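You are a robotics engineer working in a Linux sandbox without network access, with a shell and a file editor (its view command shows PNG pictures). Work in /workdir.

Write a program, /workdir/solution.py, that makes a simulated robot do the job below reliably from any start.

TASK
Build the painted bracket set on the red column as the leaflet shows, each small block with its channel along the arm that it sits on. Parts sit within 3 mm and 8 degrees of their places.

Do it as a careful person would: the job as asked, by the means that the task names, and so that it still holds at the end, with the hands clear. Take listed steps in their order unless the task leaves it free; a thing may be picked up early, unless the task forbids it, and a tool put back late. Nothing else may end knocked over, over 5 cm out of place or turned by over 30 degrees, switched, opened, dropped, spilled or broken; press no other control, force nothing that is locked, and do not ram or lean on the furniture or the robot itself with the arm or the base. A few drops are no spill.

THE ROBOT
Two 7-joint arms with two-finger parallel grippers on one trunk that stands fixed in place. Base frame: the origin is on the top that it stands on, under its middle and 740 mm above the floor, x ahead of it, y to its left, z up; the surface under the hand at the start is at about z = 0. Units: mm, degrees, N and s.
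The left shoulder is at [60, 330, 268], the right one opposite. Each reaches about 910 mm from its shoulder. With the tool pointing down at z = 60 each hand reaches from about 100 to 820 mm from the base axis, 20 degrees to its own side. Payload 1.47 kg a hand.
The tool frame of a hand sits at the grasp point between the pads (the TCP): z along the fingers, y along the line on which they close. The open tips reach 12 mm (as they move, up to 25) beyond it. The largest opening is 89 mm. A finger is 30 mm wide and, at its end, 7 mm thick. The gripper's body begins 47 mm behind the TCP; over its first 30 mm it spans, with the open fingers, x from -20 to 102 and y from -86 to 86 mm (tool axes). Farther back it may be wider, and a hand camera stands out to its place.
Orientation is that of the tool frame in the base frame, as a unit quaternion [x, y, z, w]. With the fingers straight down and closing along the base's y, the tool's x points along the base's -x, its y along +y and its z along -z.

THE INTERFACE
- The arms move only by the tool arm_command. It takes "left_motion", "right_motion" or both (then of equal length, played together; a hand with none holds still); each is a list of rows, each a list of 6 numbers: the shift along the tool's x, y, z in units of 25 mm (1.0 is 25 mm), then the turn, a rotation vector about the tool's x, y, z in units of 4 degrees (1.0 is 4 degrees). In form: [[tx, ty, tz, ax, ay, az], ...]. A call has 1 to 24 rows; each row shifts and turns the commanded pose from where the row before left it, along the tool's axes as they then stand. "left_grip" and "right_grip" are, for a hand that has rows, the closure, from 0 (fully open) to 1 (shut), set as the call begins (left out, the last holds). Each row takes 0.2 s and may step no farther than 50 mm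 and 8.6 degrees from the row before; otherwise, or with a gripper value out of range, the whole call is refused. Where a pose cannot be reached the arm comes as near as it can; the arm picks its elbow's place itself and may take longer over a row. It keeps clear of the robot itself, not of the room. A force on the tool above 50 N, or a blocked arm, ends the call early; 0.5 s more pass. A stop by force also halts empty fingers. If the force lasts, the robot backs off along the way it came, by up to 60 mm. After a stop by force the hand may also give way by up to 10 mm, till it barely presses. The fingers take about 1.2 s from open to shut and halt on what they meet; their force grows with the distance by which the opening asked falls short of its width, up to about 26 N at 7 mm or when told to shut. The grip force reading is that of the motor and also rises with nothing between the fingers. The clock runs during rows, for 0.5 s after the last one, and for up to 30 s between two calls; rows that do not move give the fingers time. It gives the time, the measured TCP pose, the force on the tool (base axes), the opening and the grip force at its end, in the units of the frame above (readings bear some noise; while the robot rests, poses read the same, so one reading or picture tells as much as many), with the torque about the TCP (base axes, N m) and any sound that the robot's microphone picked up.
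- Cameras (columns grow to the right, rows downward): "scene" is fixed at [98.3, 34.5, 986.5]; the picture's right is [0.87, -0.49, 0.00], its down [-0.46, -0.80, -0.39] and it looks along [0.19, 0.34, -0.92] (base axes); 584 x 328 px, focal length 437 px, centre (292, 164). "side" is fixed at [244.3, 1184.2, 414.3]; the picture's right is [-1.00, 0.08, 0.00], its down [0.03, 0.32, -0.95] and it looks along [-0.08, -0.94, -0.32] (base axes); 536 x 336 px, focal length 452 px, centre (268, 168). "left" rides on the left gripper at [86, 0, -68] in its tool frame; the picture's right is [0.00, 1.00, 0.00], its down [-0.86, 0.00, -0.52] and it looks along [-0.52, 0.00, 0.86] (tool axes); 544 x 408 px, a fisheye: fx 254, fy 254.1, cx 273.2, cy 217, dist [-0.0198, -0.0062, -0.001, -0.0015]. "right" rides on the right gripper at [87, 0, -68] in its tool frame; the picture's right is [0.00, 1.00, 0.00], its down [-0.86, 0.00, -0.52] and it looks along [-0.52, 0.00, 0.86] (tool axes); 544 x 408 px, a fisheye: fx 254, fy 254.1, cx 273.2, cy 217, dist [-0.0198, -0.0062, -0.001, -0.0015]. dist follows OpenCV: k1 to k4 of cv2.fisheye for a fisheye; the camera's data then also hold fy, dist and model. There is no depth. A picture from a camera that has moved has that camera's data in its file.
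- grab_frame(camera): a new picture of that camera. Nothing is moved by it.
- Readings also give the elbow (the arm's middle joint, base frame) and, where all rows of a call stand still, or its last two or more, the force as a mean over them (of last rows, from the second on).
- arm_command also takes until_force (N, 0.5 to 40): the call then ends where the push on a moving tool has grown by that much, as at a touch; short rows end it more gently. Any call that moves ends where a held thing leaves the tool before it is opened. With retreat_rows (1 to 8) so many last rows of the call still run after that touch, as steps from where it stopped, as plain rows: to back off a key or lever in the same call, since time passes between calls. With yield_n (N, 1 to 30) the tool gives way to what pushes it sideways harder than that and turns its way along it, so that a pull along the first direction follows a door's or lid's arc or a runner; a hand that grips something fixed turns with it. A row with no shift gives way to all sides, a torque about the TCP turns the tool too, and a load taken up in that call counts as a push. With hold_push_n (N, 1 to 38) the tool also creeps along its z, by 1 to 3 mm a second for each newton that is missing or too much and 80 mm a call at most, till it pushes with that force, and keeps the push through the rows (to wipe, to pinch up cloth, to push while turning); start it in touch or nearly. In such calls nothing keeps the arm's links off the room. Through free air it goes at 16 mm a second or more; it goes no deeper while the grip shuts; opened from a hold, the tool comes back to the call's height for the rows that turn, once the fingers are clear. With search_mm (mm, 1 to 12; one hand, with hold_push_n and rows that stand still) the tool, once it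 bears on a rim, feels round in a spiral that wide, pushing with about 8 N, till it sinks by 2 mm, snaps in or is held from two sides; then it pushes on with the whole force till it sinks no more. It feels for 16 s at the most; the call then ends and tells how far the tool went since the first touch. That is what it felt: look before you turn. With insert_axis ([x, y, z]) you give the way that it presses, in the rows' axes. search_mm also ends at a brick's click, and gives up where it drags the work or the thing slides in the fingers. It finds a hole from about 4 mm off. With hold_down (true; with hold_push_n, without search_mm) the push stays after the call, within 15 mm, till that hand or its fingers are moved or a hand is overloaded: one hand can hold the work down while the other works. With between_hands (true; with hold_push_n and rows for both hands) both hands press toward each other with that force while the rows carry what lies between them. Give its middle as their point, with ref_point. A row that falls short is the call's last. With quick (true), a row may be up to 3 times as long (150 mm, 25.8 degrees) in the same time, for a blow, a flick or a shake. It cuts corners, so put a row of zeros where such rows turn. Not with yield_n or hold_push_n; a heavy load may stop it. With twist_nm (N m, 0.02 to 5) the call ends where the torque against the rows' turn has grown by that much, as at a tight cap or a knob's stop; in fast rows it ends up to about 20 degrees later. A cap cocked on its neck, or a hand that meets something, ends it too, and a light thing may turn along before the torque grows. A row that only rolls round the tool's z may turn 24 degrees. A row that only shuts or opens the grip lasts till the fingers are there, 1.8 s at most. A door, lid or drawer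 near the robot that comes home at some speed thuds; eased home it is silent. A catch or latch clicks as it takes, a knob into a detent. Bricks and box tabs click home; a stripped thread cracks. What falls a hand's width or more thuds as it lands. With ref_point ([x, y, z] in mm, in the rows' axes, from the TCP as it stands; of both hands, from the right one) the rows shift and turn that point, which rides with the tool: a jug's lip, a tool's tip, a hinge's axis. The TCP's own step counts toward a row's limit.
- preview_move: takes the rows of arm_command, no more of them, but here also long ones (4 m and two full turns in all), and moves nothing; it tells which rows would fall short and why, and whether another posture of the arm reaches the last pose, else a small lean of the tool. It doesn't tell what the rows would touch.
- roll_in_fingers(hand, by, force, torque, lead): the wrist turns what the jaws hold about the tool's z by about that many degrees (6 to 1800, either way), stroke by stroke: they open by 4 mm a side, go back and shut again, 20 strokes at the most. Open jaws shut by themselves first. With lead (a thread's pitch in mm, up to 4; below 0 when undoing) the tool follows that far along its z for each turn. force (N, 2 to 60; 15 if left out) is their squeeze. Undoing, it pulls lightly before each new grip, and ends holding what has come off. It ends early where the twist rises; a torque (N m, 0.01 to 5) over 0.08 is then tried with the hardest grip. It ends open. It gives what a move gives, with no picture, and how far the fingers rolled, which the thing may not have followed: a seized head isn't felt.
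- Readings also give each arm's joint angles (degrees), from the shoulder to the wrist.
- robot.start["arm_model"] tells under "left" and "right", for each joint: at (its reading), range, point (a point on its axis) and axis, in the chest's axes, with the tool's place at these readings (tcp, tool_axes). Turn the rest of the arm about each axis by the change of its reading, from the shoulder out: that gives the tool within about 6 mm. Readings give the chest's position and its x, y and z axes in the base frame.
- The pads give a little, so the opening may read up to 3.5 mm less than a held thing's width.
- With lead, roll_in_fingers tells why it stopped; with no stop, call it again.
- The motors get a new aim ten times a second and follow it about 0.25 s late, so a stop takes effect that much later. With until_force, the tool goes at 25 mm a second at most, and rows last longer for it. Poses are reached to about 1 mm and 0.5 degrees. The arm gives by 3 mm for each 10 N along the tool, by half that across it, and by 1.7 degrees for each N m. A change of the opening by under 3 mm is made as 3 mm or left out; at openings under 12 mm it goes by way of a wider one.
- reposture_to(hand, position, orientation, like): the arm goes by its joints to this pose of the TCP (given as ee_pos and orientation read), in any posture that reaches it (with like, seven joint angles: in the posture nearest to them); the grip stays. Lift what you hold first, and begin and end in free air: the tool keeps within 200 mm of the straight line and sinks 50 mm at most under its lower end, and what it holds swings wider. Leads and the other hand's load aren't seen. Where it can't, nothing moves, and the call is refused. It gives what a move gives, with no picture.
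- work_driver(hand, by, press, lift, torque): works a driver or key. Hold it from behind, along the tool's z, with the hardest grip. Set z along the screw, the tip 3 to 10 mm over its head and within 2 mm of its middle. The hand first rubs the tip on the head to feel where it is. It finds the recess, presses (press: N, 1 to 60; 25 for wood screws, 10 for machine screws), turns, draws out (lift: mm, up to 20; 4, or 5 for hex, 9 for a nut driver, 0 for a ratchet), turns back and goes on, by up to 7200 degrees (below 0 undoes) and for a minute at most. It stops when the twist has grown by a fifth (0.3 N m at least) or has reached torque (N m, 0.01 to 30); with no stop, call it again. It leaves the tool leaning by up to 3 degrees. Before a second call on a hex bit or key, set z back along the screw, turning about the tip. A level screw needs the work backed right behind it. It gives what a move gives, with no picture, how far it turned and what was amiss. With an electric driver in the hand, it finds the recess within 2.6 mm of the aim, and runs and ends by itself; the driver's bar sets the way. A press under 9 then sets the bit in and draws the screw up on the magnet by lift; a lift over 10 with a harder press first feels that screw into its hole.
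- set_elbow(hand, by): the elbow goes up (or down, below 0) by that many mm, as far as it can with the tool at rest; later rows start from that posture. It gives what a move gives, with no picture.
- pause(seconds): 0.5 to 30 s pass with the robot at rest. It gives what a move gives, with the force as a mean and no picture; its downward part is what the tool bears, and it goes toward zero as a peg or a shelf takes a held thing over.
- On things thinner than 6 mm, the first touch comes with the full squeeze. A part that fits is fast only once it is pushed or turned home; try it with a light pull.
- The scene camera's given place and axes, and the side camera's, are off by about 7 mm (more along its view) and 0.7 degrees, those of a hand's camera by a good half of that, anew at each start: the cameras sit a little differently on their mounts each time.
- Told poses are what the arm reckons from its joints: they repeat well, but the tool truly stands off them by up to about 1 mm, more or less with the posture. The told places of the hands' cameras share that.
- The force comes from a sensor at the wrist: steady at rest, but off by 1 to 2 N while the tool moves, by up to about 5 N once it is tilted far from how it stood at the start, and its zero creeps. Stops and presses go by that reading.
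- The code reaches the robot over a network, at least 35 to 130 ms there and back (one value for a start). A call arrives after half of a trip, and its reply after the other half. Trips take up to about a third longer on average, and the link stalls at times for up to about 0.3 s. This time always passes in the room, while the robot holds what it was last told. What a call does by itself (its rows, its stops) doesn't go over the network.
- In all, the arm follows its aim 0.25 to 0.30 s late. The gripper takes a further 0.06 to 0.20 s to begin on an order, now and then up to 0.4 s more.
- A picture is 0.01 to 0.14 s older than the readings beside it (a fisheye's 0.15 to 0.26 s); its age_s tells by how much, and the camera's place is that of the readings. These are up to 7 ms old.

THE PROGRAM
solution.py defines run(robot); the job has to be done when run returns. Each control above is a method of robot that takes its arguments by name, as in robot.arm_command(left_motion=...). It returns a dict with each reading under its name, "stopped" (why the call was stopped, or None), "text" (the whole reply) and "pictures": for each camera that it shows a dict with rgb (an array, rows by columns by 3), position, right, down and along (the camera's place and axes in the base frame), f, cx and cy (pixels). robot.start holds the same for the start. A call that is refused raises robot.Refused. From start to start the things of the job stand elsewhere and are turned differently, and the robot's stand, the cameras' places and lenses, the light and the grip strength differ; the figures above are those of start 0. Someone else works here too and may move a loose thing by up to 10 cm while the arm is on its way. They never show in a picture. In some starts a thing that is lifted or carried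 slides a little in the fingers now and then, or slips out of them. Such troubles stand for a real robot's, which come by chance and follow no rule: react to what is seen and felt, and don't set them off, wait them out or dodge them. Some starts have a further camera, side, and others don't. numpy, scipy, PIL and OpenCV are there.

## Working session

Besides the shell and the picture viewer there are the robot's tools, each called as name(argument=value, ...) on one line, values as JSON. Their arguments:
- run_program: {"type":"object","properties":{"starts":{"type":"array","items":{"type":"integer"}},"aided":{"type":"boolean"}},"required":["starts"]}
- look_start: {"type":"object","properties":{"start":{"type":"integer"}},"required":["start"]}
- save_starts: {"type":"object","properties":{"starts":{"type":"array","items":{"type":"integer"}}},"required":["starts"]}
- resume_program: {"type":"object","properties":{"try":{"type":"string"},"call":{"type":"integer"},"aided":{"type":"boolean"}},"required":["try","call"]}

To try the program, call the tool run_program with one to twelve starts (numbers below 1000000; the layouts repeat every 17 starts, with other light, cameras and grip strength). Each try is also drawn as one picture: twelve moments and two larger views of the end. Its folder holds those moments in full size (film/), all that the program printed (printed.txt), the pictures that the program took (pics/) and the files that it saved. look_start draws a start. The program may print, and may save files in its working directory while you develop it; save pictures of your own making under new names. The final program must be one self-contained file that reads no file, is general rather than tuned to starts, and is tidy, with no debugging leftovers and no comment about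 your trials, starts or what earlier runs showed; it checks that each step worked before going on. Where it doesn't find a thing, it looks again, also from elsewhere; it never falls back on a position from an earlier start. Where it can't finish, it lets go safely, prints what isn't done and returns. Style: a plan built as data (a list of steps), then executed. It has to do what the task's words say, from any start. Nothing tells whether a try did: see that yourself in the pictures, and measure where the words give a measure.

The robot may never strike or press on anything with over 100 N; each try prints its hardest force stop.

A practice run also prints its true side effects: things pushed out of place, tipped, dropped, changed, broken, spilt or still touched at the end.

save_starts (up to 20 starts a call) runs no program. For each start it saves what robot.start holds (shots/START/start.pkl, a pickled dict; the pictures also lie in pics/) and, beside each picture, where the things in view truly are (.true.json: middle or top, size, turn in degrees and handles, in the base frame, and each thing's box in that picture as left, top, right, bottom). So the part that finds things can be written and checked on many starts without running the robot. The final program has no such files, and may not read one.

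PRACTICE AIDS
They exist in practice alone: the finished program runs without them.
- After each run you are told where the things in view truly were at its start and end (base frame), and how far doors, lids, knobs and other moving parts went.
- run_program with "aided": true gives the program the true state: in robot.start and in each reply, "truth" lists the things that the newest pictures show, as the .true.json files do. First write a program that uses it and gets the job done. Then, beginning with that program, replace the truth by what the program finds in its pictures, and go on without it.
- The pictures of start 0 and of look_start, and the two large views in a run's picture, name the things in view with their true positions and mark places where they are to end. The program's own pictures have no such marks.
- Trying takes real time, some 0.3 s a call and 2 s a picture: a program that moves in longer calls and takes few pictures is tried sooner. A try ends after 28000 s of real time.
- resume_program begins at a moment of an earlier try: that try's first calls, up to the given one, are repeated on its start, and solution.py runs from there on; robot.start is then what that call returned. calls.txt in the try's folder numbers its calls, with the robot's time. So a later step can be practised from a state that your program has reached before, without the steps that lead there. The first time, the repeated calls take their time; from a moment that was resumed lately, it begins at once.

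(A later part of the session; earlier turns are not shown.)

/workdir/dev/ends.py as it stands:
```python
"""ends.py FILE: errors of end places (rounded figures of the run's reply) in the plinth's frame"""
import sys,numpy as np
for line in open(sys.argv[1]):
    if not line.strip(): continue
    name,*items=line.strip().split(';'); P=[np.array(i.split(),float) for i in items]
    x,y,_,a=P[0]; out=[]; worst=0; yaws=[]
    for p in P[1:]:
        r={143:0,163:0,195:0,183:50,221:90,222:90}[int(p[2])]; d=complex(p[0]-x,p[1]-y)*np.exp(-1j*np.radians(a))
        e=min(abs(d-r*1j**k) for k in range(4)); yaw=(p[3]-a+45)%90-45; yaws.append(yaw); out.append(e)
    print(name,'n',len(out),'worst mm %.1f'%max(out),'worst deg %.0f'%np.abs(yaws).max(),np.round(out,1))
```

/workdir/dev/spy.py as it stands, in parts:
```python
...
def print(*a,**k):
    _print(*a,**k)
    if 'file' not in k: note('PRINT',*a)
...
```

run_program(starts=[300,301,302,303,304,305,306,307,308,309,310,311])

```text
start 300: the program ran to its end; ended at 1005 s after 815 calls; force stops 0; side effects: none; picture: runs/033_start300/film.png
truly, at the start (base frame, mm): column plinth middle [282.0, 394.0, 69.0], turned -94.0 degrees; large cap block middle [383.0, 256.0, 18.0], turned -102.0 degrees; short green arm middle [153.0, 632.0, 17.0], turned 145.0 degrees; short blue arm middle [418.0, 647.0, 17.0], turned -81.0 degrees; small block middle [432.0, 397.0, 11.0], turned -99.0 degrees; small block middle [109.0, 428.0, 11.0], turned -83.0 degrees; small block middle [410.0, 71.0, 11.0], turned 97.0 degrees; small block middle [410.0, 160.0, 11.0], turned -38.0 degrees; long green arm middle [174.0, 529.0, 23.0], turned 15.0 degrees; long blue arm middle [331.0, 634.0, 23.0],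 turned -100.0 degrees; small block middle [107.0, 196.0, 11.0], turned -92.0 degrees; small block middle [232.0, 198.0, 11.0], turned -67.0 degrees; small block middle [466.0, 273.0, 11.0], turned 43.0 degrees; small block middle [166.0, 216.0, 11.0], turned -111.0 degrees; marble slab middle [338.0, -85.0, 89.0], turned -90.0 degrees; carved panel middle [292.0, -85.0, 25.0], turned -90.0 degrees
truly, at the end (base frame, mm): column plinth middle [282.0, 394.0, 69.0], turned -94.0 degrees; large cap block middle [282.0, 394.0, 143.0], turned -94.0 degrees; short green arm middle [283.0, 395.0, 163.0], turned 86.0 degrees; short blue arm middle [283.0, 395.0, 163.0], turned -4.0 degrees; small block middle [286.0, 445.0, 183.0], turned 86.0 degrees; small block middle [280.0, 345.0, 183.0], turned 86.0 degrees; small block middle [373.0, 389.0, 221.0], turned -4.0 degrees; small block middle [193.0, 401.0, 221.0], turned -4.0 degrees; long green arm middle [283.0, 395.0, 195.0], turned 86.0 degrees; long blue arm middle [283.0, 395.0, 195.0], turned 176.0 degrees; small block middle [277.0, 305.0, 221.0], turned 86.0 degrees; small block middle [233.0, 398.0, 183.0], turned -4.0 degrees; small block middle [290.0, 485.0, 221.0], turned -94.0 degrees; small block middle [333.0, 391.0, 183.0], turned 176.0 degrees; grooved post middle [225.0, -533.0, 9.0], turned 87.0 degrees; grooved post middle [286.0, -533.0, 9.0], turned 93.0 degrees
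The bracket set is built.

start 301: the program ran to its end; ended at 1296 s after 990 calls; force stops 0; side effects: none; picture: runs/033_start301/film.png
truly, at the start (base frame, mm): column plinth middle [274.0, 9.0, 69.0], turned 113.0 degrees; large cap block middle [350.0, -194.0, 18.0], turned -63.0 degrees; short green arm middle [310.0, 250.0, 17.0], turned -90.0 degrees; short blue arm middle [419.0, 204.0, 17.0], turned -64.0 degrees; small block middle [210.0, 160.0, 11.0], turned 73.0 degrees; small block middle [569.0, -320.0, 11.0], turned 68.0 degrees; small block middle [447.0, -281.0, 11.0], turned 58.0 degrees; small block middle [441.0, -220.0, 11.0], turned -147.0 degrees; long green arm middle [114.0, 72.0, 23.0], turned -73.0 degrees; long blue arm middle [438.0, 14.0, 23.0], turned 73.0 degrees; small block middle [371.0, -289.0, 11.0], turned 136.0 degrees; small block middle [84.0, -227.0, 11.0], turned 176.0 degrees; small block middle [221.0, -118.0, 11.0], turned -14.0 degrees; small block middle [224.0, -251.0, 11.0], turned 84.0 degrees; leaflet middle [605.0, 46.0, 133.0], turned -91.0 degrees; marble slab middle [338.0, -485.0, 89.0], turned -90.0 degrees
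truly, at the end (base frame, mm): column plinth middle [274.0, 9.0, 69.0], turned 113.0 degrees; large cap block middle [274.0, 10.0, 143.0], turned 23.0 degrees; short green arm middle [274.0, 10.0, 163.0], turned 113.0 degrees; short blue arm middle [274.0, 10.0, 163.0], turned -157.0 degrees; small block middle [293.0, -36.0, 183.0], turned -67.0 degrees; small block middle [356.0, 45.0, 221.0], turned 22.0 degrees; small block middle [191.0, -24.0, 222.0], turned 23.0 degrees; small block middle [320.0, 29.0, 183.0], turned -157.0 degrees; long green arm middle [274.0, 10.0, 195.0], turned -67.0 degrees; long blue arm middle [274.0, 10.0, 195.0], turned -157.0 degrees; small block middle [239.0, 93.0, 222.0], turned 113.0 degrees; small block middle [308.0, -73.0, 221.0], turned 113.0 degrees; small block middle [255.0, 56.0, 183.0], turned -67.0 degrees; small block middle [228.0, -9.0, 183.0], turned -157.0 degrees; carved bracket middle [244.0, -545.0, 46.0], turned 180.0 degrees; carved bracket middle [244.0, -505.0, 46.0], turned 180.0 degrees
Setback at the short green arm: the right arm did not arrive: stopped in row 3 (right hand): the held thing left the tool; the commanded pose is now the measured one
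The bracket set is built.

start 302: the program ran to its end; ended at 1577 s after 1122 calls; force stops 0; side effects: none; picture: runs/033_start302/film.png
truly, at the start (base frame, mm): column plinth middle [333.0, 15.0, 69.0], turned -6.0 degrees; large cap block middle [342.0, -115.0, 18.0], turned 53.0 degrees; short green arm middle [76.0, 117.0, 17.0], turned -72.0 degrees; short blue arm middle [459.0, 321.0, 17.0], turned 128.0 degrees; small block middle [411.0, -206.0, 11.0], turned -12.0 degrees; small block middle [170.0, -186.0, 11.0], turned 68.0 degrees; small block middle [212.0, -320.0, 11.0], turned -67.0 degrees; small block middle [377.0, -279.0, 11.0], turned -115.0 degrees; long green arm middle [182.0, 9.0, 23.0], turned 66.0 degrees; long blue arm middle [304.0, 262.0, 23.0], turned 145.0 degrees; small block middle [232.0, -201.0, 11.0], turned 32.0 degrees; small block middle [453.0, 106.0, 11.0], turned -30.0 degrees; small block middle [386.0, -346.0, 11.0], turned 157.0 degrees; small block middle [472.0, -298.0, 11.0], turned 139.0 degrees; leaflet middle [602.0, 0.0, 133.0], turned -90.0 degrees; carved bracket middle [244.0, -425.0, 46.0], turned -180.0 degrees
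truly, at the end (base frame, mm): column plinth middle [333.0, 15.0, 69.0], turned -6.0 degrees; large cap block middle [333.0, 15.0, 143.0], turned 84.0 degrees; short green arm middle [334.0, 15.0, 163.0], turned 84.0 degrees; short blue arm middle [333.0, 15.0, 163.0], turned -6.0 degrees; small block middle [328.0, -35.0, 183.0], turned -96.0 degrees; small block middle [423.0, 6.0, 221.0], turned 174.0 degrees; small block middle [324.0, -75.0, 221.0], turned -96.0 degrees; small block middle [383.0, 10.0, 183.0], turned -6.0 degrees; long green arm middle [334.0, 15.0, 195.0], turned 84.0 degrees; long blue arm middle [334.0, 15.0, 195.0], turned 174.0 degrees; small block middle [283.0, 20.0, 183.0], turned 174.0 degrees; small block middle [339.0, 64.0, 183.0], turned -96.0 degrees; small block middle [245.0, 24.0, 221.0], turned 175.0 degrees; small block middle [344.0, 104.0, 221.0], turned 84.0 degrees; carved bracket middle [244.0, -545.0, 46.0], turned -180.0 degrees; carved bracket middle [244.0, -505.0, 46.0], turned -180.0 degrees
Setback at the cap block: the left arm did not arrive: stopped in row 3 (left hand): the held thing left the tool; the commanded pose is now the measured one
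Setback at the lower block 4: the left arm did not arrive: stopped (left hand): the held thing left the tool; the commanded pose is now the measured one
The bracket set is built.

start 303: the program ran to its end; ended at 1206 s after 934 calls; force stops 0; side effects: none; picture: runs/033_start303/film.png
truly, at the start (base frame, mm): column plinth middle [375.0, 150.0, 69.0], turned -133.0 degrees; large cap block middle [154.0, -1.0, 18.0], turned -126.0 degrees; short green arm middle [314.0, 405.0, 17.0], turned -87.0 degrees; short blue arm middle [345.0, 298.0, 17.0], turned -169.0 degrees; small block middle [255.0, -23.0, 11.0], turned 92.0 degrees; small block middle [118.0, -161.0, 11.0], turned -66.0 degrees; small block middle [324.0, -146.0, 11.0], turned 169.0 degrees; small block middle [445.0, 354.0, 11.0], turned 176.0 degrees; long green arm middle [188.0, 261.0, 23.0], turned 60.0 degrees; long blue arm middle [367.0, 509.0, 23.0], turned -7.0 degrees; small block middle [153.0, 126.0, 11.0], turned -90.0 degrees; small block middle [421.0, -46.0, 11.0], turned 146.0 degrees; small block middle [492.0, -140.0, 11.0], turned -98.0 degrees; small block middle [151.0, -80.0, 11.0], turned 71.0 degrees; leaflet middle [609.0, 205.0, 133.0], turned -88.0 degrees; marble slab middle [338.0, -285.0, 89.0], turned -90.0 degrees
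truly, at the end (base frame, mm): column plinth middle [375.0, 150.0, 69.0], turned -133.0 degrees; large cap block middle [375.0, 150.0, 143.0], turned 137.0 degrees; short green arm middle [375.0, 150.0, 163.0], turned 47.0 degrees; short blue arm middle [375.0, 151.0, 163.0], turned 137.0 degrees; small block middle [341.0, 114.0, 183.0], turned -133.0 degrees; small block middle [441.0, 90.0, 221.0], turned -43.0 degrees; small block middle [436.0, 216.0, 221.0], turned 47.0 degrees; small block middle [338.0, 185.0, 183.0], turned -43.0 degrees; long green arm middle [375.0, 150.0, 195.0], turned 47.0 degrees; long blue arm middle [375.0, 151.0, 195.0], turned -43.0 degrees; small block middle [411.0, 116.0, 183.0], turned 137.0 degrees; small block middle [409.0, 187.0, 183.0], turned 47.0 degrees; small block middle [314.0, 84.0, 221.0], turned 47.0 degrees; small block middle [309.0, 212.0, 221.0], turned -42.0 degrees; grooved post middle [225.0, -733.0, 9.0], turned 87.0 degrees; grooved post middle [286.0, -733.0, 9.0], turned 93.0 degrees
Setback at the long green arm: the long green arm does not sit in the fingers as it should
The bracket set is built.

start 304: the program ran to its end; ended at 1132 s after 896 calls; force stops 0; side effects: none; picture: runs/033_start304/film.png
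truly, at the start (base frame, mm): column plinth middle [328.0, 400.0, 69.0], turned -90.0 degrees; large cap block middle [376.0, 236.0, 18.0], turned -153.0 degrees; short green arm middle [465.0, 704.0, 17.0], turned -100.0 degrees; short blue arm middle [24.0, 519.0, 17.0], turned 97.0 degrees; small block middle [431.0, 442.0, 11.0], turned -72.0 degrees; small block middle [474.0, 43.0, 11.0], turned -54.0 degrees; small block middle [289.0, 297.0, 11.0], turned 80.0 degrees; small block middle [207.0, 364.0, 11.0], turned 114.0 degrees; long green arm middle [223.0, 512.0, 23.0], turned -95.0 degrees; long blue arm middle [345.0, 584.0, 23.0], turned -122.0 degrees; small block middle [236.0, 235.0, 11.0], turned 174.0 degrees; small block middle [146.0, 165.0, 11.0], turned 15.0 degrees; small block middle [295.0, 87.0, 11.0], turned 142.0 degrees; small block middle [301.0, 172.0, 11.0], turned -32.0 degrees; marble slab middle [338.0, -85.0, 89.0], turned -90.0 degrees; leaflet middle [609.0, 426.0, 133.0], turned -89.0 degrees
truly, at the end (base frame, mm): column plinth middle [328.0, 400.0, 69.0], turned -90.0 degrees; large cap block middle [328.0, 400.0, 143.0], turned -180.0 degrees; short green arm middle [329.0, 400.0, 163.0], turned -90.0 degrees; short blue arm middle [328.0, 400.0, 163.0], turned 0.0 degrees; small block middle [329.0, 350.0, 183.0], turned -90.0 degrees; small block middle [418.0, 400.0, 221.0], turned 0.0 degrees; small block middle [328.0, 450.0, 183.0], turned -90.0 degrees; small block middle [329.0, 490.0, 221.0], turned 90.0 degrees; long green arm middle [329.0, 400.0, 195.0], turned -90.0 degrees; long blue arm middle [329.0, 400.0, 195.0], turned -180.0 degrees; small block middle [278.0, 400.0, 183.0], turned -180.0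 degrees; small block middle [329.0, 310.0, 221.0], turned 91.0 degrees; small block middle [239.0, 400.0, 221.0], turned 180.0 degrees; small block middle [378.0, 400.0, 183.0], turned 0.0 degrees; grooved post middle [225.0, -533.0, 9.0], turned 87.0 degrees; grooved post middle [286.0, -533.0, 9.0], turned 93.0 degrees
The bracket set is built.

start 305: the program ran to its end; ended at 1265 s after 924 calls; force stops 0; side effects: none; picture: runs/033_start305/film.png
truly, at the start (base frame, mm): column plinth middle [328.0, 350.0, 69.0], turned -90.0 degrees; large cap block middle [399.0, 45.0, 18.0], turned 2.0 degrees; short green arm middle [290.0, 588.0, 17.0], turned -92.0 degrees; short blue arm middle [442.0, 466.0, 17.0], turned 89.0 degrees; small block middle [321.0, 467.0, 11.0], turned -105.0 degrees; small block middle [183.0, 265.0, 11.0], turned 90.0 degrees; small block middle [190.0, 392.0, 11.0], turned -101.0 degrees; small block middle [451.0, -41.0, 11.0], turned -75.0 degrees; long green arm middle [161.0, 524.0, 23.0], turned -32.0 degrees; long blue arm middle [384.0, 536.0, 23.0], turned -86.0 degrees; small block middle [316.0, 184.0, 11.0], turned -19.0 degrees; small block middle [435.0, 297.0, 11.0], turned -81.0 degrees; small block middle [349.0, 246.0, 11.0], turned 171.0 degrees; small block middle [232.0, 48.0, 11.0], turned -6.0 degrees; marble slab middle [338.0, -135.0, 89.0], turned -90.0 degrees; carved bracket middle [244.0, -75.0, 46.0], turned 180.0 degrees
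truly, at the end (base frame, mm): column plinth middle [328.0, 350.0, 69.0], turned -90.0 degrees; large cap block middle [328.0, 350.0, 143.0], turned -180.0 degrees; short green arm middle [329.0, 350.0, 163.0], turned 90.0 degrees; short blue arm middle [328.0, 350.0, 163.0], turned -180.0 degrees; small block middle [329.0, 260.0, 221.0], turned -89.0 degrees; small block middle [379.0, 350.0, 183.0], turned 0.0 degrees; small block middle [328.0, 300.0, 183.0], turned -90.0 degrees; small block middle [419.0, 350.0, 221.0], turned 180.0 degrees; long green arm middle [329.0, 350.0, 195.0], turned -90.0 degrees; long blue arm middle [329.0, 349.0, 195.0], turned 0.0 degrees; small block middle [279.0, 350.0, 183.0], turned 0.0 degrees; small block middle [329.0, 439.0, 221.0], turned -90.0 degrees; small block middle [328.0, 400.0, 183.0], turned -90.0 degrees; small block middle [239.0, 349.0, 221.0], turned 0.0 degrees; grooved post middle [225.0, -583.0, 9.0], turned 87.0 degrees; grooved post middle [286.0, -583.0, 9.0], turned 93.0 degrees
Setback at the upper block 1: the upper block 1 does not sit in its place
The bracket set is built.

start 306: the program ran to its end; ended at 1151 s after 895 calls; force stops 0; side effects: none; picture: runs/033_start306/film.png
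truly, at the start (base frame, mm): column plinth middle [328.0, 400.0, 69.0], turned -90.0 degrees; large cap block middle [395.0, 194.0, 18.0], turned -87.0 degrees; short green arm middle [453.0, 441.0, 17.0], turned -69.0 degrees; short blue arm middle [390.0, 550.0, 17.0], turned 95.0 degrees; small block middle [395.0, 256.0, 11.0], turned -81.0 degrees; small block middle [166.0, 129.0, 11.0], turned -93.0 degrees; small block middle [293.0, 259.0, 11.0], turned 43.0 degrees; small block middle [222.0, 112.0, 11.0], turned -45.0 degrees; long green arm middle [136.0, 506.0, 23.0], turned 61.0 degrees; long blue arm middle [168.0, 644.0, 23.0], turned 175.0 degrees; small block middle [192.0, 333.0, 11.0], turned 178.0 degrees; small block middle [320.0, 191.0, 11.0], turned 45.0 degrees; small block middle [289.0, 103.0, 11.0], turned 100.0 degrees; small block middle [469.0, 161.0, 11.0], turned 6.0 degrees; marble slab middle [338.0, -85.0, 89.0], turned -90.0 degrees; carved bracket middle [244.0, -25.0, 46.0], turned 180.0 degrees
truly, at the end (base frame, mm): column plinth middle [328.0, 400.0, 69.0], turned -90.0 degrees; large cap block middle [328.0, 400.0, 143.0], turned -90.0 degrees; short green arm middle [328.0, 400.0, 163.0], turned -90.0 degrees; short blue arm middle [328.0, 400.0, 163.0], turned 180.0 degrees; small block middle [328.0, 350.0, 183.0], turned -90.0 degrees; small block middle [418.0, 399.0, 221.0], turned 180.0 degrees; small block middle [278.0, 400.0, 183.0], turned 180.0 degrees; small block middle [238.0, 401.0, 221.0], turned -1.0 degrees; long green arm middle [328.0, 400.0, 195.0], turned 90.0 degrees; long blue arm middle [328.0, 400.0, 195.0], turned 180.0 degrees; small block middle [329.0, 450.0, 183.0], turned 90.0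 degrees; small block middle [378.0, 400.0, 183.0], turned 0.0 degrees; small block middle [328.0, 310.0, 221.0], turned 89.0 degrees; small block middle [329.0, 490.0, 221.0], turned -90.0 degrees; grooved post middle [225.0, -533.0, 9.0], turned 87.0 degrees; grooved post middle [286.0, -533.0, 9.0], turned 93.0 degrees
Setback at the lower block 1: the small block is no longer in its place
The bracket set is built.

start 307: the program ran to its end; ended at 1150 s after 927 calls; force stops 0; side effects: none; picture: runs/033_start307/film.png
truly, at the start (base frame, mm): column plinth middle [324.0, 486.0, 69.0], turned -93.0 degrees; large cap block middle [355.0, 337.0, 18.0], turned 56.0 degrees; short green arm middle [209.0, 447.0, 17.0], turned 76.0 degrees; short blue arm middle [442.0, 679.0, 17.0], turned 43.0 degrees; small block middle [432.0, 532.0, 11.0], turned -112.0 degrees; small block middle [378.0, 255.0, 11.0], turned 123.0 degrees; small block middle [124.0, 463.0, 11.0], turned 155.0 degrees; small block middle [119.0, 178.0, 11.0], turned 122.0 degrees; long green arm middle [135.0, 628.0, 23.0], turned 138.0 degrees; long blue arm middle [331.0, 776.0, 23.0], turned -97.0 degrees; small block middle [430.0, 370.0, 11.0], turned 106.0 degrees; small block middle [143.0, 252.0, 11.0], turned 77.0 degrees; small block middle [376.0, 197.0, 11.0], turned -94.0 degrees; small block middle [474.0, 199.0, 11.0], turned 2.0 degrees; marble slab middle [338.0, 15.0, 89.0], turned -90.0 degrees; carved panel middle [292.0, 15.0, 25.0], turned -90.0 degrees
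truly, at the end (base frame, mm): column plinth middle [324.0, 486.0, 69.0], turned -93.0 degrees; large cap block middle [325.0, 486.0, 143.0], turned -3.0 degrees; short green arm middle [325.0, 486.0, 163.0], turned 87.0 degrees; short blue arm middle [325.0, 486.0, 163.0], turned 178.0 degrees; small block middle [323.0, 436.0, 183.0], turned 87.0 degrees; small block middle [274.0, 488.0, 183.0], turned 178.0 degrees; small block middle [329.0, 576.0, 221.0], turned 88.0 degrees; small block middle [415.0, 483.0, 221.0], turned -2.0 degrees; long green arm middle [325.0, 486.0, 195.0], turned 87.0 degrees; long blue arm middle [325.0, 486.0, 195.0], turned 178.0 degrees; small block middle [327.0, 536.0, 183.0], turned 87.0 degrees; small block middle [321.0, 396.0, 221.0], turned 87.0 degrees; small block middle [375.0, 484.0, 183.0], turned 178.0 degrees; small block middle [235.0, 490.0, 221.0], turned -2.0 degrees; grooved post middle [225.0, -433.0, 9.0], turned 87.0 degrees
The bracket set is built.

start 308: the program ran to its end; ended at 1300 s after 998 calls; force stops 0; side effects: none; picture: runs/033_start308/film.png
truly, at the start (base frame, mm): column plinth middle [324.0, 66.0, 69.0], turned -15.0 degrees; large cap block middle [153.0, -139.0, 18.0], turned -4.0 degrees; short green arm middle [377.0, 291.0, 17.0], turned -90.0 degrees; short blue arm middle [203.0, 154.0, 17.0], turned -92.0 degrees; small block middle [210.0, 34.0, 11.0], turned -80.0 degrees; small block middle [473.0, 128.0, 11.0], turned 10.0 degrees; small block middle [440.0, 14.0, 11.0], turned -74.0 degrees; small block middle [114.0, 158.0, 11.0], turned -177.0 degrees; long green arm middle [235.0, 357.0, 23.0], turned 90.0 degrees; long blue arm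 middle [511.0, 418.0, 23.0], turned 26.0 degrees; small block middle [354.0, -218.0, 11.0], turned 144.0 degrees; small block middle [121.0, 32.0, 11.0], turned 160.0 degrees; small block middle [317.0, 231.0, 11.0], turned -177.0 degrees; small block middle [472.0, -108.0, 11.0], turned -173.0 degrees; leaflet middle [607.0, 104.0, 133.0], turned -91.0 degrees
truly, at the end (base frame, mm): column plinth middle [324.0, 66.0, 69.0], turned -15.0 degrees; large cap block middle [325.0, 65.0, 143.0], turned -105.0 degrees; short green arm middle [325.0, 65.0, 163.0], turned -105.0 degrees; short blue arm middle [325.0, 65.0, 163.0], turned -15.0 degrees; small block middle [338.0, 114.0, 183.0], turned 75.0 degrees; small block middle [348.0, 151.0, 222.0], turned 75.0 degrees; small block middle [277.0, 78.0, 183.0], turned -15.0 degrees; small block middle [238.0, 88.0, 221.0], turned 165.0 degrees; long green arm middle [324.0, 65.0, 195.0], turned 75.0 degrees; long blue arm middle [325.0, 65.0, 195.0], turned -15.0 degrees; small block middle [411.0, 41.0, 222.0], turned 164.0 degrees; small block middle [373.0, 52.0, 183.0], turned 165.0 degrees; small block middle [312.0, 17.0, 183.0], turned -105.0 degrees; small block middle [302.0, -22.0, 221.0], turned 75.0 degrees; screen stand middle [288.0, -620.0, 14.0], turned -90.0 degrees; carved bracket middle [244.0, -445.0, 46.0], turned 180.0 degrees
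Setback at the lower block 2: the small block is no longer in its place
The bracket set is built.

start 309: the simulator could not run this start; take another

start 310: the program ran to its end; ended at 1588 s after 1192 calls; force stops 0; side effects: none; picture: runs/033_start310/film.png
truly, at the start (base frame, mm): column plinth middle [377.0, 54.0, 69.0], turned -177.0 degrees; large cap block middle [299.0, 189.0, 18.0], turned 17.0 degrees; short green arm middle [175.0, 125.0, 17.0], turned -146.0 degrees; short blue arm middle [382.0, 247.0, 17.0], turned 87.0 degrees; small block middle [460.0, -85.0, 11.0], turned 10.0 degrees; small block middle [456.0, -237.0, 11.0], turned 162.0 degrees; small block middle [267.0, -24.0, 11.0], turned -149.0 degrees; small block middle [86.0, -52.0, 11.0], turned 39.0 degrees; long green arm middle [235.0, 366.0, 23.0], turned -127.0 degrees; long blue arm middle [480.0, 212.0, 23.0], turned 93.0 degrees; small block middle [334.0, -68.0, 11.0], turned 124.0 degrees; small block middle [363.0, -126.0, 11.0], turned -67.0 degrees; small block middle [304.0, -197.0, 11.0], turned -48.0 degrees; small block middle [128.0, 43.0, 11.0], turned -101.0 degrees; leaflet middle [613.0, 27.0, 133.0], turned -91.0 degrees; marble slab middle [338.0, -385.0, 89.0], turned -90.0 degrees
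truly, at the end (base frame, mm): column plinth middle [377.0, 54.0, 69.0], turned -177.0 degrees; large cap block middle [377.0, 54.0, 143.0], turned 93.0 degrees; short green arm middle [377.0, 55.0, 163.0], turned 93.0 degrees; short blue arm middle [377.0, 55.0, 163.0], turned -177.0 degrees; small block middle [327.0, 52.0, 183.0], turned 3.0 degrees; small block middle [287.0, 51.0, 221.0], turned -177.0 degrees; small block middle [380.0, 5.0, 183.0], turned -87.0 degrees; small block middle [467.0, 59.0, 222.0], turned 3.0 degrees; long green arm middle [377.0, 55.0, 195.0], turned -87.0 degrees; long blue arm middle [377.0, 55.0, 195.0], turned -177.0 degrees; small block middle [375.0, 105.0, 183.0], turned 93.0 degrees; small block middle [427.0, 57.0, 183.0], turned -177.0 degrees; small block middle [381.0, -35.0, 221.0], turned -87.0 degrees; small block middle [373.0, 145.0, 221.0], turned 93.0 degrees; screen stand middle [288.0, -620.0, 14.0], turned -90.0 degrees; carved bracket middle [244.0, -445.0, 46.0], turned 180.0 degrees
Setback at the cap block: the cap block is no longer in its place
Setback at the short green arm: the right arm did not arrive: stopped in row 1 (right hand): the held thing left the tool; the commanded pose is now the measured one
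The bracket set is built.

start 311: the program ran to its end; ended at 1270 s after 982 calls; force stops 0; side effects: none; picture: runs/033_start311/film.png
truly, at the start (base frame, mm): column plinth middle [364.0, 198.0, 69.0], turned 7.0 degrees; large cap block middle [285.0, 3.0, 18.0], turned 0.0 degrees; short green arm middle [311.0, 467.0, 17.0], turned -82.0 degrees; short blue arm middle [427.0, 374.0, 17.0], turned -90.0 degrees; small block middle [297.0, -122.0, 11.0], turned 148.0 degrees; small block middle [122.0, 175.0, 11.0], turned -104.0 degrees; small block middle [504.0, -149.0, 11.0], turned -42.0 degrees; small block middle [147.0, -126.0, 11.0], turned -144.0 degrees; long green arm middle [178.0, 455.0, 23.0], turned -36.0 degrees; long blue arm middle [376.0, 440.0, 23.0], turned -92.0 degrees; small block middle [202.0, 133.0, 11.0], turned 145.0 degrees; small block middle [134.0, 20.0, 11.0], turned 67.0 degrees; small block middle [277.0, 67.0, 11.0], turned -115.0 degrees; small block middle [416.0, -23.0, 11.0], turned -119.0 degrees; leaflet middle [576.0, 171.0, 133.0], turned -95.0 degrees; marble slab middle [338.0, -285.0, 89.0], turned -90.0 degrees
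truly, at the end (base frame, mm): column plinth middle [364.0, 198.0, 69.0], turned 7.0 degrees; large cap block middle [364.0, 198.0, 143.0], turned 7.0 degrees; short green arm middle [364.0, 198.0, 163.0], turned 97.0 degrees; short blue arm middle [364.0, 198.0, 163.0], turned 7.0 degrees; small block middle [376.0, 108.0, 221.0], turned -83.0 degrees; small block middle [414.0, 205.0, 183.0], turned -173.0 degrees; small block middle [275.0, 186.0, 221.0], turned 7.0 degrees; small block middle [453.0, 209.0, 221.0], turned 7.0 degrees; long green arm middle [364.0, 198.0, 195.0], turned -83.0 degrees; long blue arm middle [364.0, 198.0, 195.0], turned -173.0 degrees; small block middle [370.0, 148.0, 183.0], turned 97.0 degrees; small block middle [353.0, 287.0, 221.0], turned 98.0 degrees; small block middle [358.0, 248.0, 183.0], turned -83.0 degrees; small block middle [314.0, 192.0, 183.0], turned -172.0 degrees; grooved post middle [225.0, -733.0, 9.0], turned 87.0 degrees; grooved post middle [286.0, -733.0, 9.0], turned 93.0 degrees
The bracket set is built.
```

```bash
cd /workdir && cat > dev/ends033.txt <<'EOF'
300;282 394 69 -94;282 394 143 -94;283 395 163 86;283 395 163 -4;286 445 183 86;280 345 183 86;373 389 221 -4;193 401 221 -4;283 395 195 86;283 395 195 176;277 305 221 86;233 398 183 -4;290 485 221 -94;333 391 183 176
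301;274 9 69 113;274 10 143 23;274 10 163 113;274 10 163 -157;293 -36 183 -67;356 45 221 22;191 -24 222 23;320 29 183 -157;274 10 195 -67;274 10 195 -157;239 93 222 113;308 -73 221 113;255 56 183 -67;228 -9 183 -157
302;333 15 69 -6;333 15 143 84;334 15 163 84;333 15 163 -6;328 -35 183 -96;423 6 221 174;324 -75 221 -96;383 10 183 -6;334 15 195 84;334 15 195 174;283 20 183 174;339 64 183 -96;245 24 221 175;344 104 221 84
303;375 150 69 -133;375 150 143 137;375 150 163 47;375 151 163 137;341 114 183 -133;441 90 221 -43;436 216 221 47;338 185 183 -43;375 150 195 47;375 151 195 -43;411 116 183 137;409 187 183 47;314 84 221 47;309 212 221 -42
304;328 400 69 -90;328 400 143 -180;329 400 163 -90;328 400 163 0;329 350 183 -90;418 400 221 0;328 450 183 -90;329 490 221 90;329 400 195 -90;329 400 195 -180;278 400 183 -180;329 310 221 91;239 400 221 180;378 400 183 0
305;328 350 69 -90;328 350 143 -180;329 350 163 90;328 350 163 -180;329 260 221 -89;379 350 183 0;328 300 183 -90;419 350 221 180;329 350 195 -90;329 349 195 0;279 350 183 0;329 439 221 -90;328 400 183 -90;239 349 221 0
306;328 400 69 -90;328 400 143 -90;328 400 163 -90;328 400 163 180;328 350 183 -90;418 399 221 180;278 400 183 180;238 401 221 -1;328 400 195 90;328 400 195 180;329 450 183 90;378 400 183 0;328 310 221 89;329 490 221 -90
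307;324 486 69 -93;325 486 143 -3;325 486 163 87;325 486 163 178;323 436 183 87;274 488 183 178;329 576 221 88;415 483 221 -2;325 486 195 87;325 486 195 178;327 536 183 87;321 396 221 87;375 484 183 178;235 490 221 -2
308;324 66 69 -15;325 65 143 -105;325 65 163 -105;325 65 163 -15;338 114 183 75;348 151 222 75;277 78 183 -15;238 88 221 165;324 65 195 75;325 65 195 -15;411 41 222 164;373 52 183 165;312 17 183 -105;302 -22 221 75
310;377 54 69 -177;377 54 143 93;377 55 163 93;377 55 163 -177;327 52 183 3;287 51 221 -177;380 5 183 -87;467 59 222 3;377 55 195 -87;377 55 195 -177;375 105 183 93;427 57 183 -177;381 -35 221 -87;373 145 221 93
311;364 198 69 7;364 198 143 7;364 198 163 97;364 198 163 7;376 108 221 -83;414 205 183 -173;275 186 221 7;453 209 221 7;364 198 195 -83;364 198 195 -173;370 148 183 97;353 287 221 98;358 248 183 -83;314 192 183 -172
EOF
python dev/ends.py dev/ends033.txt
python - <<'EOF'
import numpy as np
# channel direction of each small block against its arm; green/blue direction against the plinth
for line in open('/workdir/dev/ends033.txt'):
    name,*items=line.strip().split(';'); P=[np.array(i.split(),float) for i in items]; x,y,_,a=P[0]
    ch=[abs((p[3]-np.degrees(np.arctan2(p[1]-y,p[0]-x))+90)%180-90) for p in P if p[2] in (183,221,222)]
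    arms=[round((p[3]-a+90)%180-90) for p in P if p[2] in (163,195)]
    print(name,'channel off max %.1f'%max(ch),'arms (sg,sb,lg,lb) vs plinth',arms)
EOF
cmp solution.py dev/final_033.py && echo same; ls runs/033_start305 runs/033_start305/film; cat runs/033_start305/printed.txt
```

```text
300 n 13 worst mm 2.1 worst deg 0 [0.  1.4 1.4 1.2 1.7 1.8 1.1 1.4 1.4 1.5 1.  2.1 1.2]
301 n 13 worst mm 2.2 worst deg 1 [1.  1.  1.  1.2 1.2 2.2 0.5 1.  1.  1.2 1.4 1.1 1.5]
302 n 13 worst mm 1.7 worst deg 1 [0.  1.  0.  0.4 0.6 0.6 0.4 1.  1.  0.4 1.1 1.6 1.7]
303 n 13 worst mm 1.4 worst deg 1 [0.  0.  1.  0.6 1.4 0.4 1.  0.  1.  0.6 0.4 0.4 0.6]
304 n 13 worst mm 1.0 worst deg 1 [0. 1. 0. 1. 0. 0. 1. 1. 1. 0. 1. 1. 0.]
305 n 13 worst mm 1.4 worst deg 1 [0.  1.  0.  1.  1.  0.  1.  1.  1.4 1.  1.4 0.  1.4]
306 n 13 worst mm 1.0 worst deg 1 [0. 0. 0. 0. 1. 0. 1. 0. 0. 1. 0. 0. 1.]
307 n 13 worst mm 2.0 worst deg 1 [1.  1.  1.  1.6 0.6 0.3 2.  1.  1.  0.4 1.7 1.2 1.1]
308 n 13 worst mm 2.1 worst deg 1 [1.4 1.4 1.4 1.1 2.1 1.6 1.6 1.  1.4 1.7 1.3 1.2 1.7]
310 n 13 worst mm 1.7 worst deg 0 [0.  1.  1.  0.6 1.7 1.  0.3 1.  1.  1.2 0.4 1.1 1.3]
311 n 13 worst mm 1.2 worst deg 1 [0.  0.  0.  1.2 1.  1.1 0.3 0.  0.  0.4 0.3 0.4 0.4]
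300 channel off max 1.7 arms (sg,sb,lg,lb) vs plinth [0, -90, 0, -90]
301 channel off max 1.7 arms (sg,sb,lg,lb) vs plinth [0, -90, 0, -90]
302 channel off max 1.0 arms (sg,sb,lg,lb) vs plinth [-90, 0, -90, 0]
303 channel off max 1.2 arms (sg,sb,lg,lb) vs plinth [0, -90, 0, -90]
304 channel off max 1.1 arms (sg,sb,lg,lb) vs plinth [0, -90, 0, -90]
305 channel off max 0.6 arms (sg,sb,lg,lb) vs plinth [0, -90, 0, -90]
306 channel off max 1.1 arms (sg,sb,lg,lb) vs plinth [0, -90, 0, -90]
307 channel off max 1.9 arms (sg,sb,lg,lb) vs plinth [0, -89, 0, -89]
308 channel off max 1.3 arms (sg,sb,lg,lb) vs plinth [-90, 0, -90, 0]
310 channel off max 1.1 arms (sg,sb,lg,lb) vs plinth [-90, 0, -90, 0]
311 channel off max 1.2 arms (sg,sb,lg,lb) vs plinth [-90, 0, -90, 0]
same
runs/033_start305:
calls.txt
film
film.png
pics
printed.txt
solution.py

runs/033_start305/film:
00_0s.png
01_35s.png
02_70s.png
03_126s.png
04_184s.png
05_290s.png
06_430s.png
07_588s.png
08_804s.png
09_940s.png
10_1098s.png
11_1265s.png
Setback at the upper block 1: the upper block 1 does not sit in its place
The bracket set is built.
```

View /workdir/runs/033_start305/film.png

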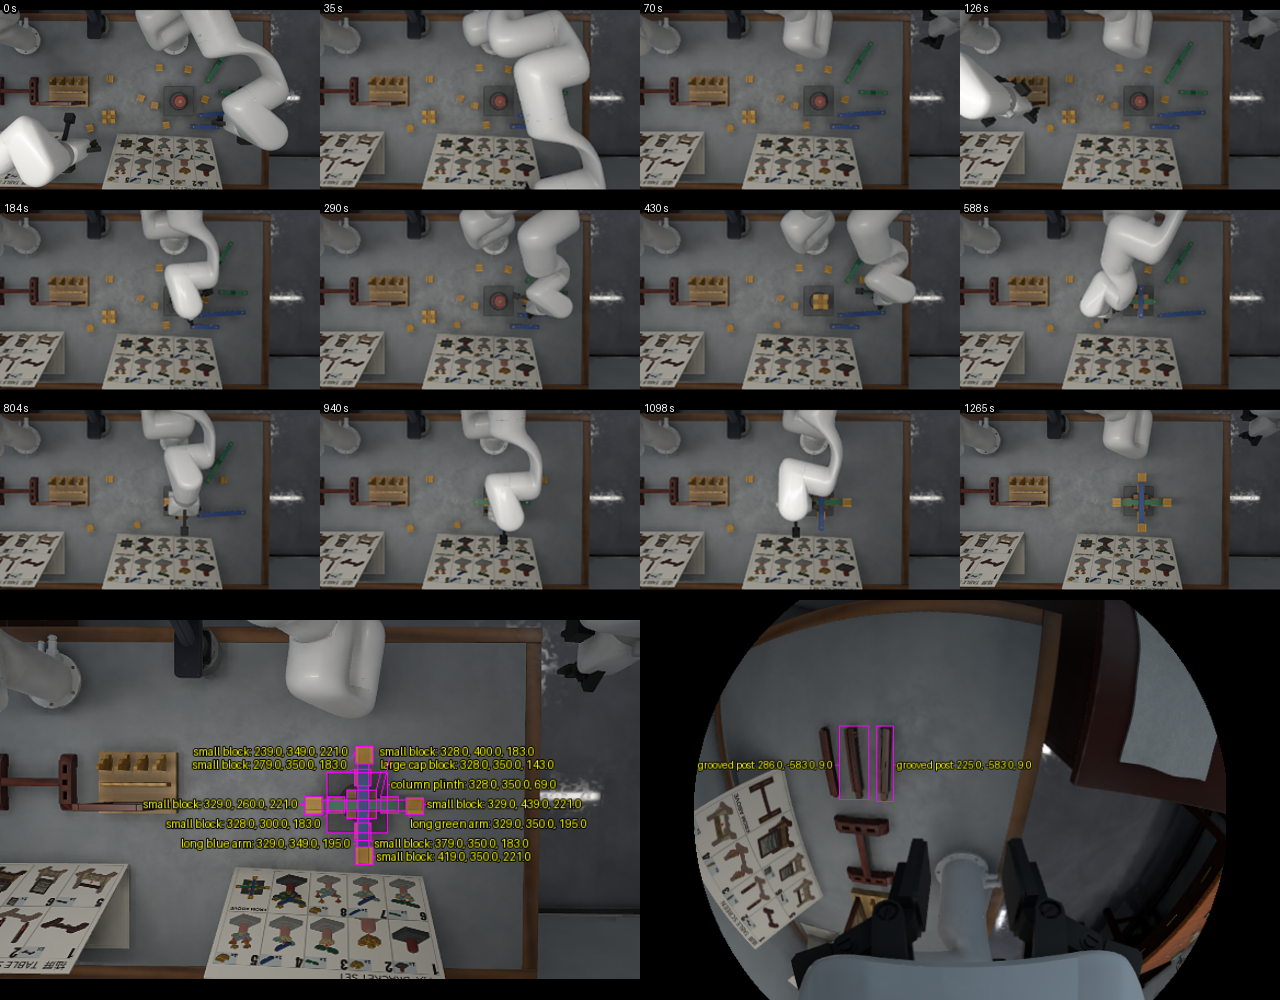

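```bash
cd /workdir; cat dev/pm.py; cat dev/calls.py; cat dev/off.py | head -40
```

```text
import sys
from PIL import Image, ImageDraw
import numpy as np
run=sys.argv[1]; names=sys.argv[2:]; n=4
W=Image.new('RGB',(400*min(n,len(names)),330*((len(names)+n-1)//n)))
for j,s in enumerate(names):
    im=Image.open(f'/workdir/runs/{run}/pics/{s}.png').convert('RGB').crop((72,30,472,360)).rotate(180)
    im=Image.fromarray(np.clip(np.array(im)*1.5,0,255).astype(np.uint8)); ImageDraw.Draw(im).text((4,4),s,fill=(255,255,0))
    W.paste(im,((j%n)*400,(j//n)*330))
W.save('/workdir/v/a.png')
import sys; exec(open('/workdir/dev/t.py').read())
run=sys.argv[1]; a,b=int(sys.argv[2]),int(sys.argv[3]); C,N=pickle.load(open(f'/workdir/runs/{run}/log.pkl','rb')); last=None
for i in range(a,b+1):
    n,k,r=C[i]; h=k.get('hand') or k.get('camera') or ('left' if 'left_motion' in k else 'right')
    if n=='grab_frame':
        T=[(t['name'][:7],t['centre'],t['yaw'],t['tilt']) for t in r.get('truth',[]) if t['name'] in BYNAME and t['centre'][2]>(float(sys.argv[4]) if len(sys.argv)>4 else 200)]
        print(i,'PIC',h,T); continue
    if 'refused' in r: print(i,n,r); continue
    P=rdpose(r,h); print(i,n[:4],h[0],len(k.get(h+'_motion',[])),k.get(h+'_grip',''),'t%.1f'%r['clock'],P[:3,3].round(1),'yaw%.0f lean%.0f'%(yaw_of(P@turn(x=180)),180-lean_of(P)),'w',r[h+'_grip_width'],'F',r[h+'_force'],(r['stopped'] or '')[:60])
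exec(open('/workdir/dev/t.py').read())
import json,os
def offline(run,ref):
    """views of a final-build run from its saved pictures; mounts from a dev run of the same start"""
    V,C,N=loadrun(ref); n0=[n for n in N if n[1]=='prepare'][0]
    AR={h:FakeArm(h) for h in ('left','right')}; rel={}
    for h,m in zip(('left','right'),n0[2]): AR[h].mount=m.copy()
    for v in V.values(): rel[v.arm.name]=inverse(v.tool)@v.told
    out={}
    for f in sorted(glob.glob(f'/workdir/runs/{run}/pics/*.json')):
        k,h=os.path.basename(f)[:-5].split('_')
        if h not in AR or int(k)==0: continue
        d=json.load(open(f)); d['rgb']=np.array(Image.open(f[:-5]+'.png').convert('RGB'))
        a=AR[h]; a.pose=np.eye(4); a.opening=40; v=View(d,a); v.tool=v.told@inverse(rel[h]); out[int(k)]=v
    return dict(sorted(out.items())),[Part(SH[a],b.copy()) for a,b,h in n0[3]]
```

```bash
cd /workdir && awk '{print substr($0,1,170)}' runs/033_start305/calls.txt | sed -n '680,790p'; ls runs/033_start305/pics | grep png | tail -45
```

```text
680 967.8 s arm_command
681 969.0 s arm_command
682 971.2 s arm_command
683 974.1 s reposture_to
684 977.0 s reposture_to
685 977.8 s arm_command
686 979.1 s arm_command
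687 979.9 s arm_command
688 980.0 s grab_frame
689 981.2 s arm_command
690 982.0 s arm_command
691 982.0 s grab_frame
692 986.4 s arm_command
693 987.6 s arm_command
694 989.0 s arm_command
695 990.1 s arm_command
696 991.6 s arm_command
697 993.0 s arm_command
698 994.4 s arm_command
699 995.8 s arm_command
700 997.2 s arm_command
701 998.6 s arm_command
702 1000.0 s arm_command
703 1001.4 s arm_command
704 1002.2 s arm_command
705 1003.6 s arm_command
706 1004.9 s arm_command
707 1006.1 s arm_command
708 1006.9 s arm_command
709 1008.2 s arm_command
710 1009.0 s arm_command
711 1009.1 s grab_frame
712 1010.3 s arm_command
713 1011.1 s arm_command
714 1011.2 s grab_frame
715 1013.6 s arm_command
716 1015.0 s arm_command
717 1015.8 s arm_command
718 1018.4 s reposture_to
719 1020.9 s reposture_to
720 1021.7 s arm_command
721 1022.5 s arm_command
722 1022.6 s grab_frame
723 1023.4 s arm_command
724 1025.3 s reposture_to
725 1027.2 s reposture_to
726 1028.0 s arm_command
727 1028.8 s arm_command
728 1028.9 s grab_frame
729 1029.7 s arm_command
730 1031.6 s reposture_to
731 1033.5 s reposture_to
732 1034.3 s arm_command
733 1035.1 s arm_command
734 1035.2 s grab_frame
735 1036.0 s arm_command
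736 1039.0 s reposture_to
737 1042.0 s reposture_to
738 1042.8 s arm_command
739 1043.6 s arm_command
740 1043.8 s grab_frame
741 1044.6 s arm_command
742 1046.5 s reposture_to
743 1048.4 s reposture_to
744 1049.2 s arm_command
745 1050.1 s arm_command
746 1050.2 s grab_frame
747 1051.0 s arm_command
748 1052.9 s reposture_to
749 1054.8 s reposture_to
750 1055.6 s arm_command
751 1056.4 s arm_command
752 1056.4 s grab_frame
753 1059.5 s arm_command
754 1060.3 s arm_command
755 1061.8 s reposture_to
756 1063.3 s reposture_to
757 1066.1 s arm_command
758 1067.4 s arm_command
759 1068.2 s arm_command
760 1068.3 s grab_frame
761 1069.7 s arm_command
762 1070.5 s arm_command
763 1070.5 s grab_frame
764 1071.4 s arm_command
765 1073.4 s arm_command
766 1074.8 s arm_command
767 1075.9 s arm_command
768 1077.1 s arm_command
769 1078.9 s arm_command
770 1080.3 s reposture_to
771 1081.8 s reposture_to
772 1082.6 s arm_command
773 1083.9 s arm_command
774 1084.7 s arm_command
775 1084.8 s grab_frame
776 1086.0 s arm_command
777 1086.8 s arm_command
778 1086.9 s grab_frame
779 1089.6 s arm_command
780 1090.8 s arm_command
781 1092.0 s arm_command
782 1093.2 s arm_command
783 1094.6 s arm_command
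784 1095.6 s arm_command
785 1097.0 s arm_command
786 1098.4 s arm_command
787 1099.8 s arm_command
788 1101.2 s arm_command
789 1102.7 s arm_command
790 1104.2 s arm_command
631_left.png
636_left.png
639_left.png
657_left.png
660_left.png
668_left.png
672_left.png
684_left.png
688_left.png
691_left.png
713_left.png
716_left.png
724_left.png
727_left.png
739_left.png
742_left.png
763_left.png
766_left.png
774_left.png
780_left.png
786_left.png
793_left.png
799_left.png
805_left.png
813_left.png
816_left.png
828_left.png
831_left.png
852_left.png
855_left.png
863_left.png
866_left.png
878_left.png
881_left.png
903_left.png
906_left.png
914_left.png
917_left.png
929_left.png
932_left.png
952_left.png
955_left.png
961_left.png
967_left.png
973_left.png
```

```bash
cd /workdir
python dev/pm.py 033_start305 739_left 742_left 763_left 766_left 774_left 780_left 793_left 799_left
```

```text
(no output)
```

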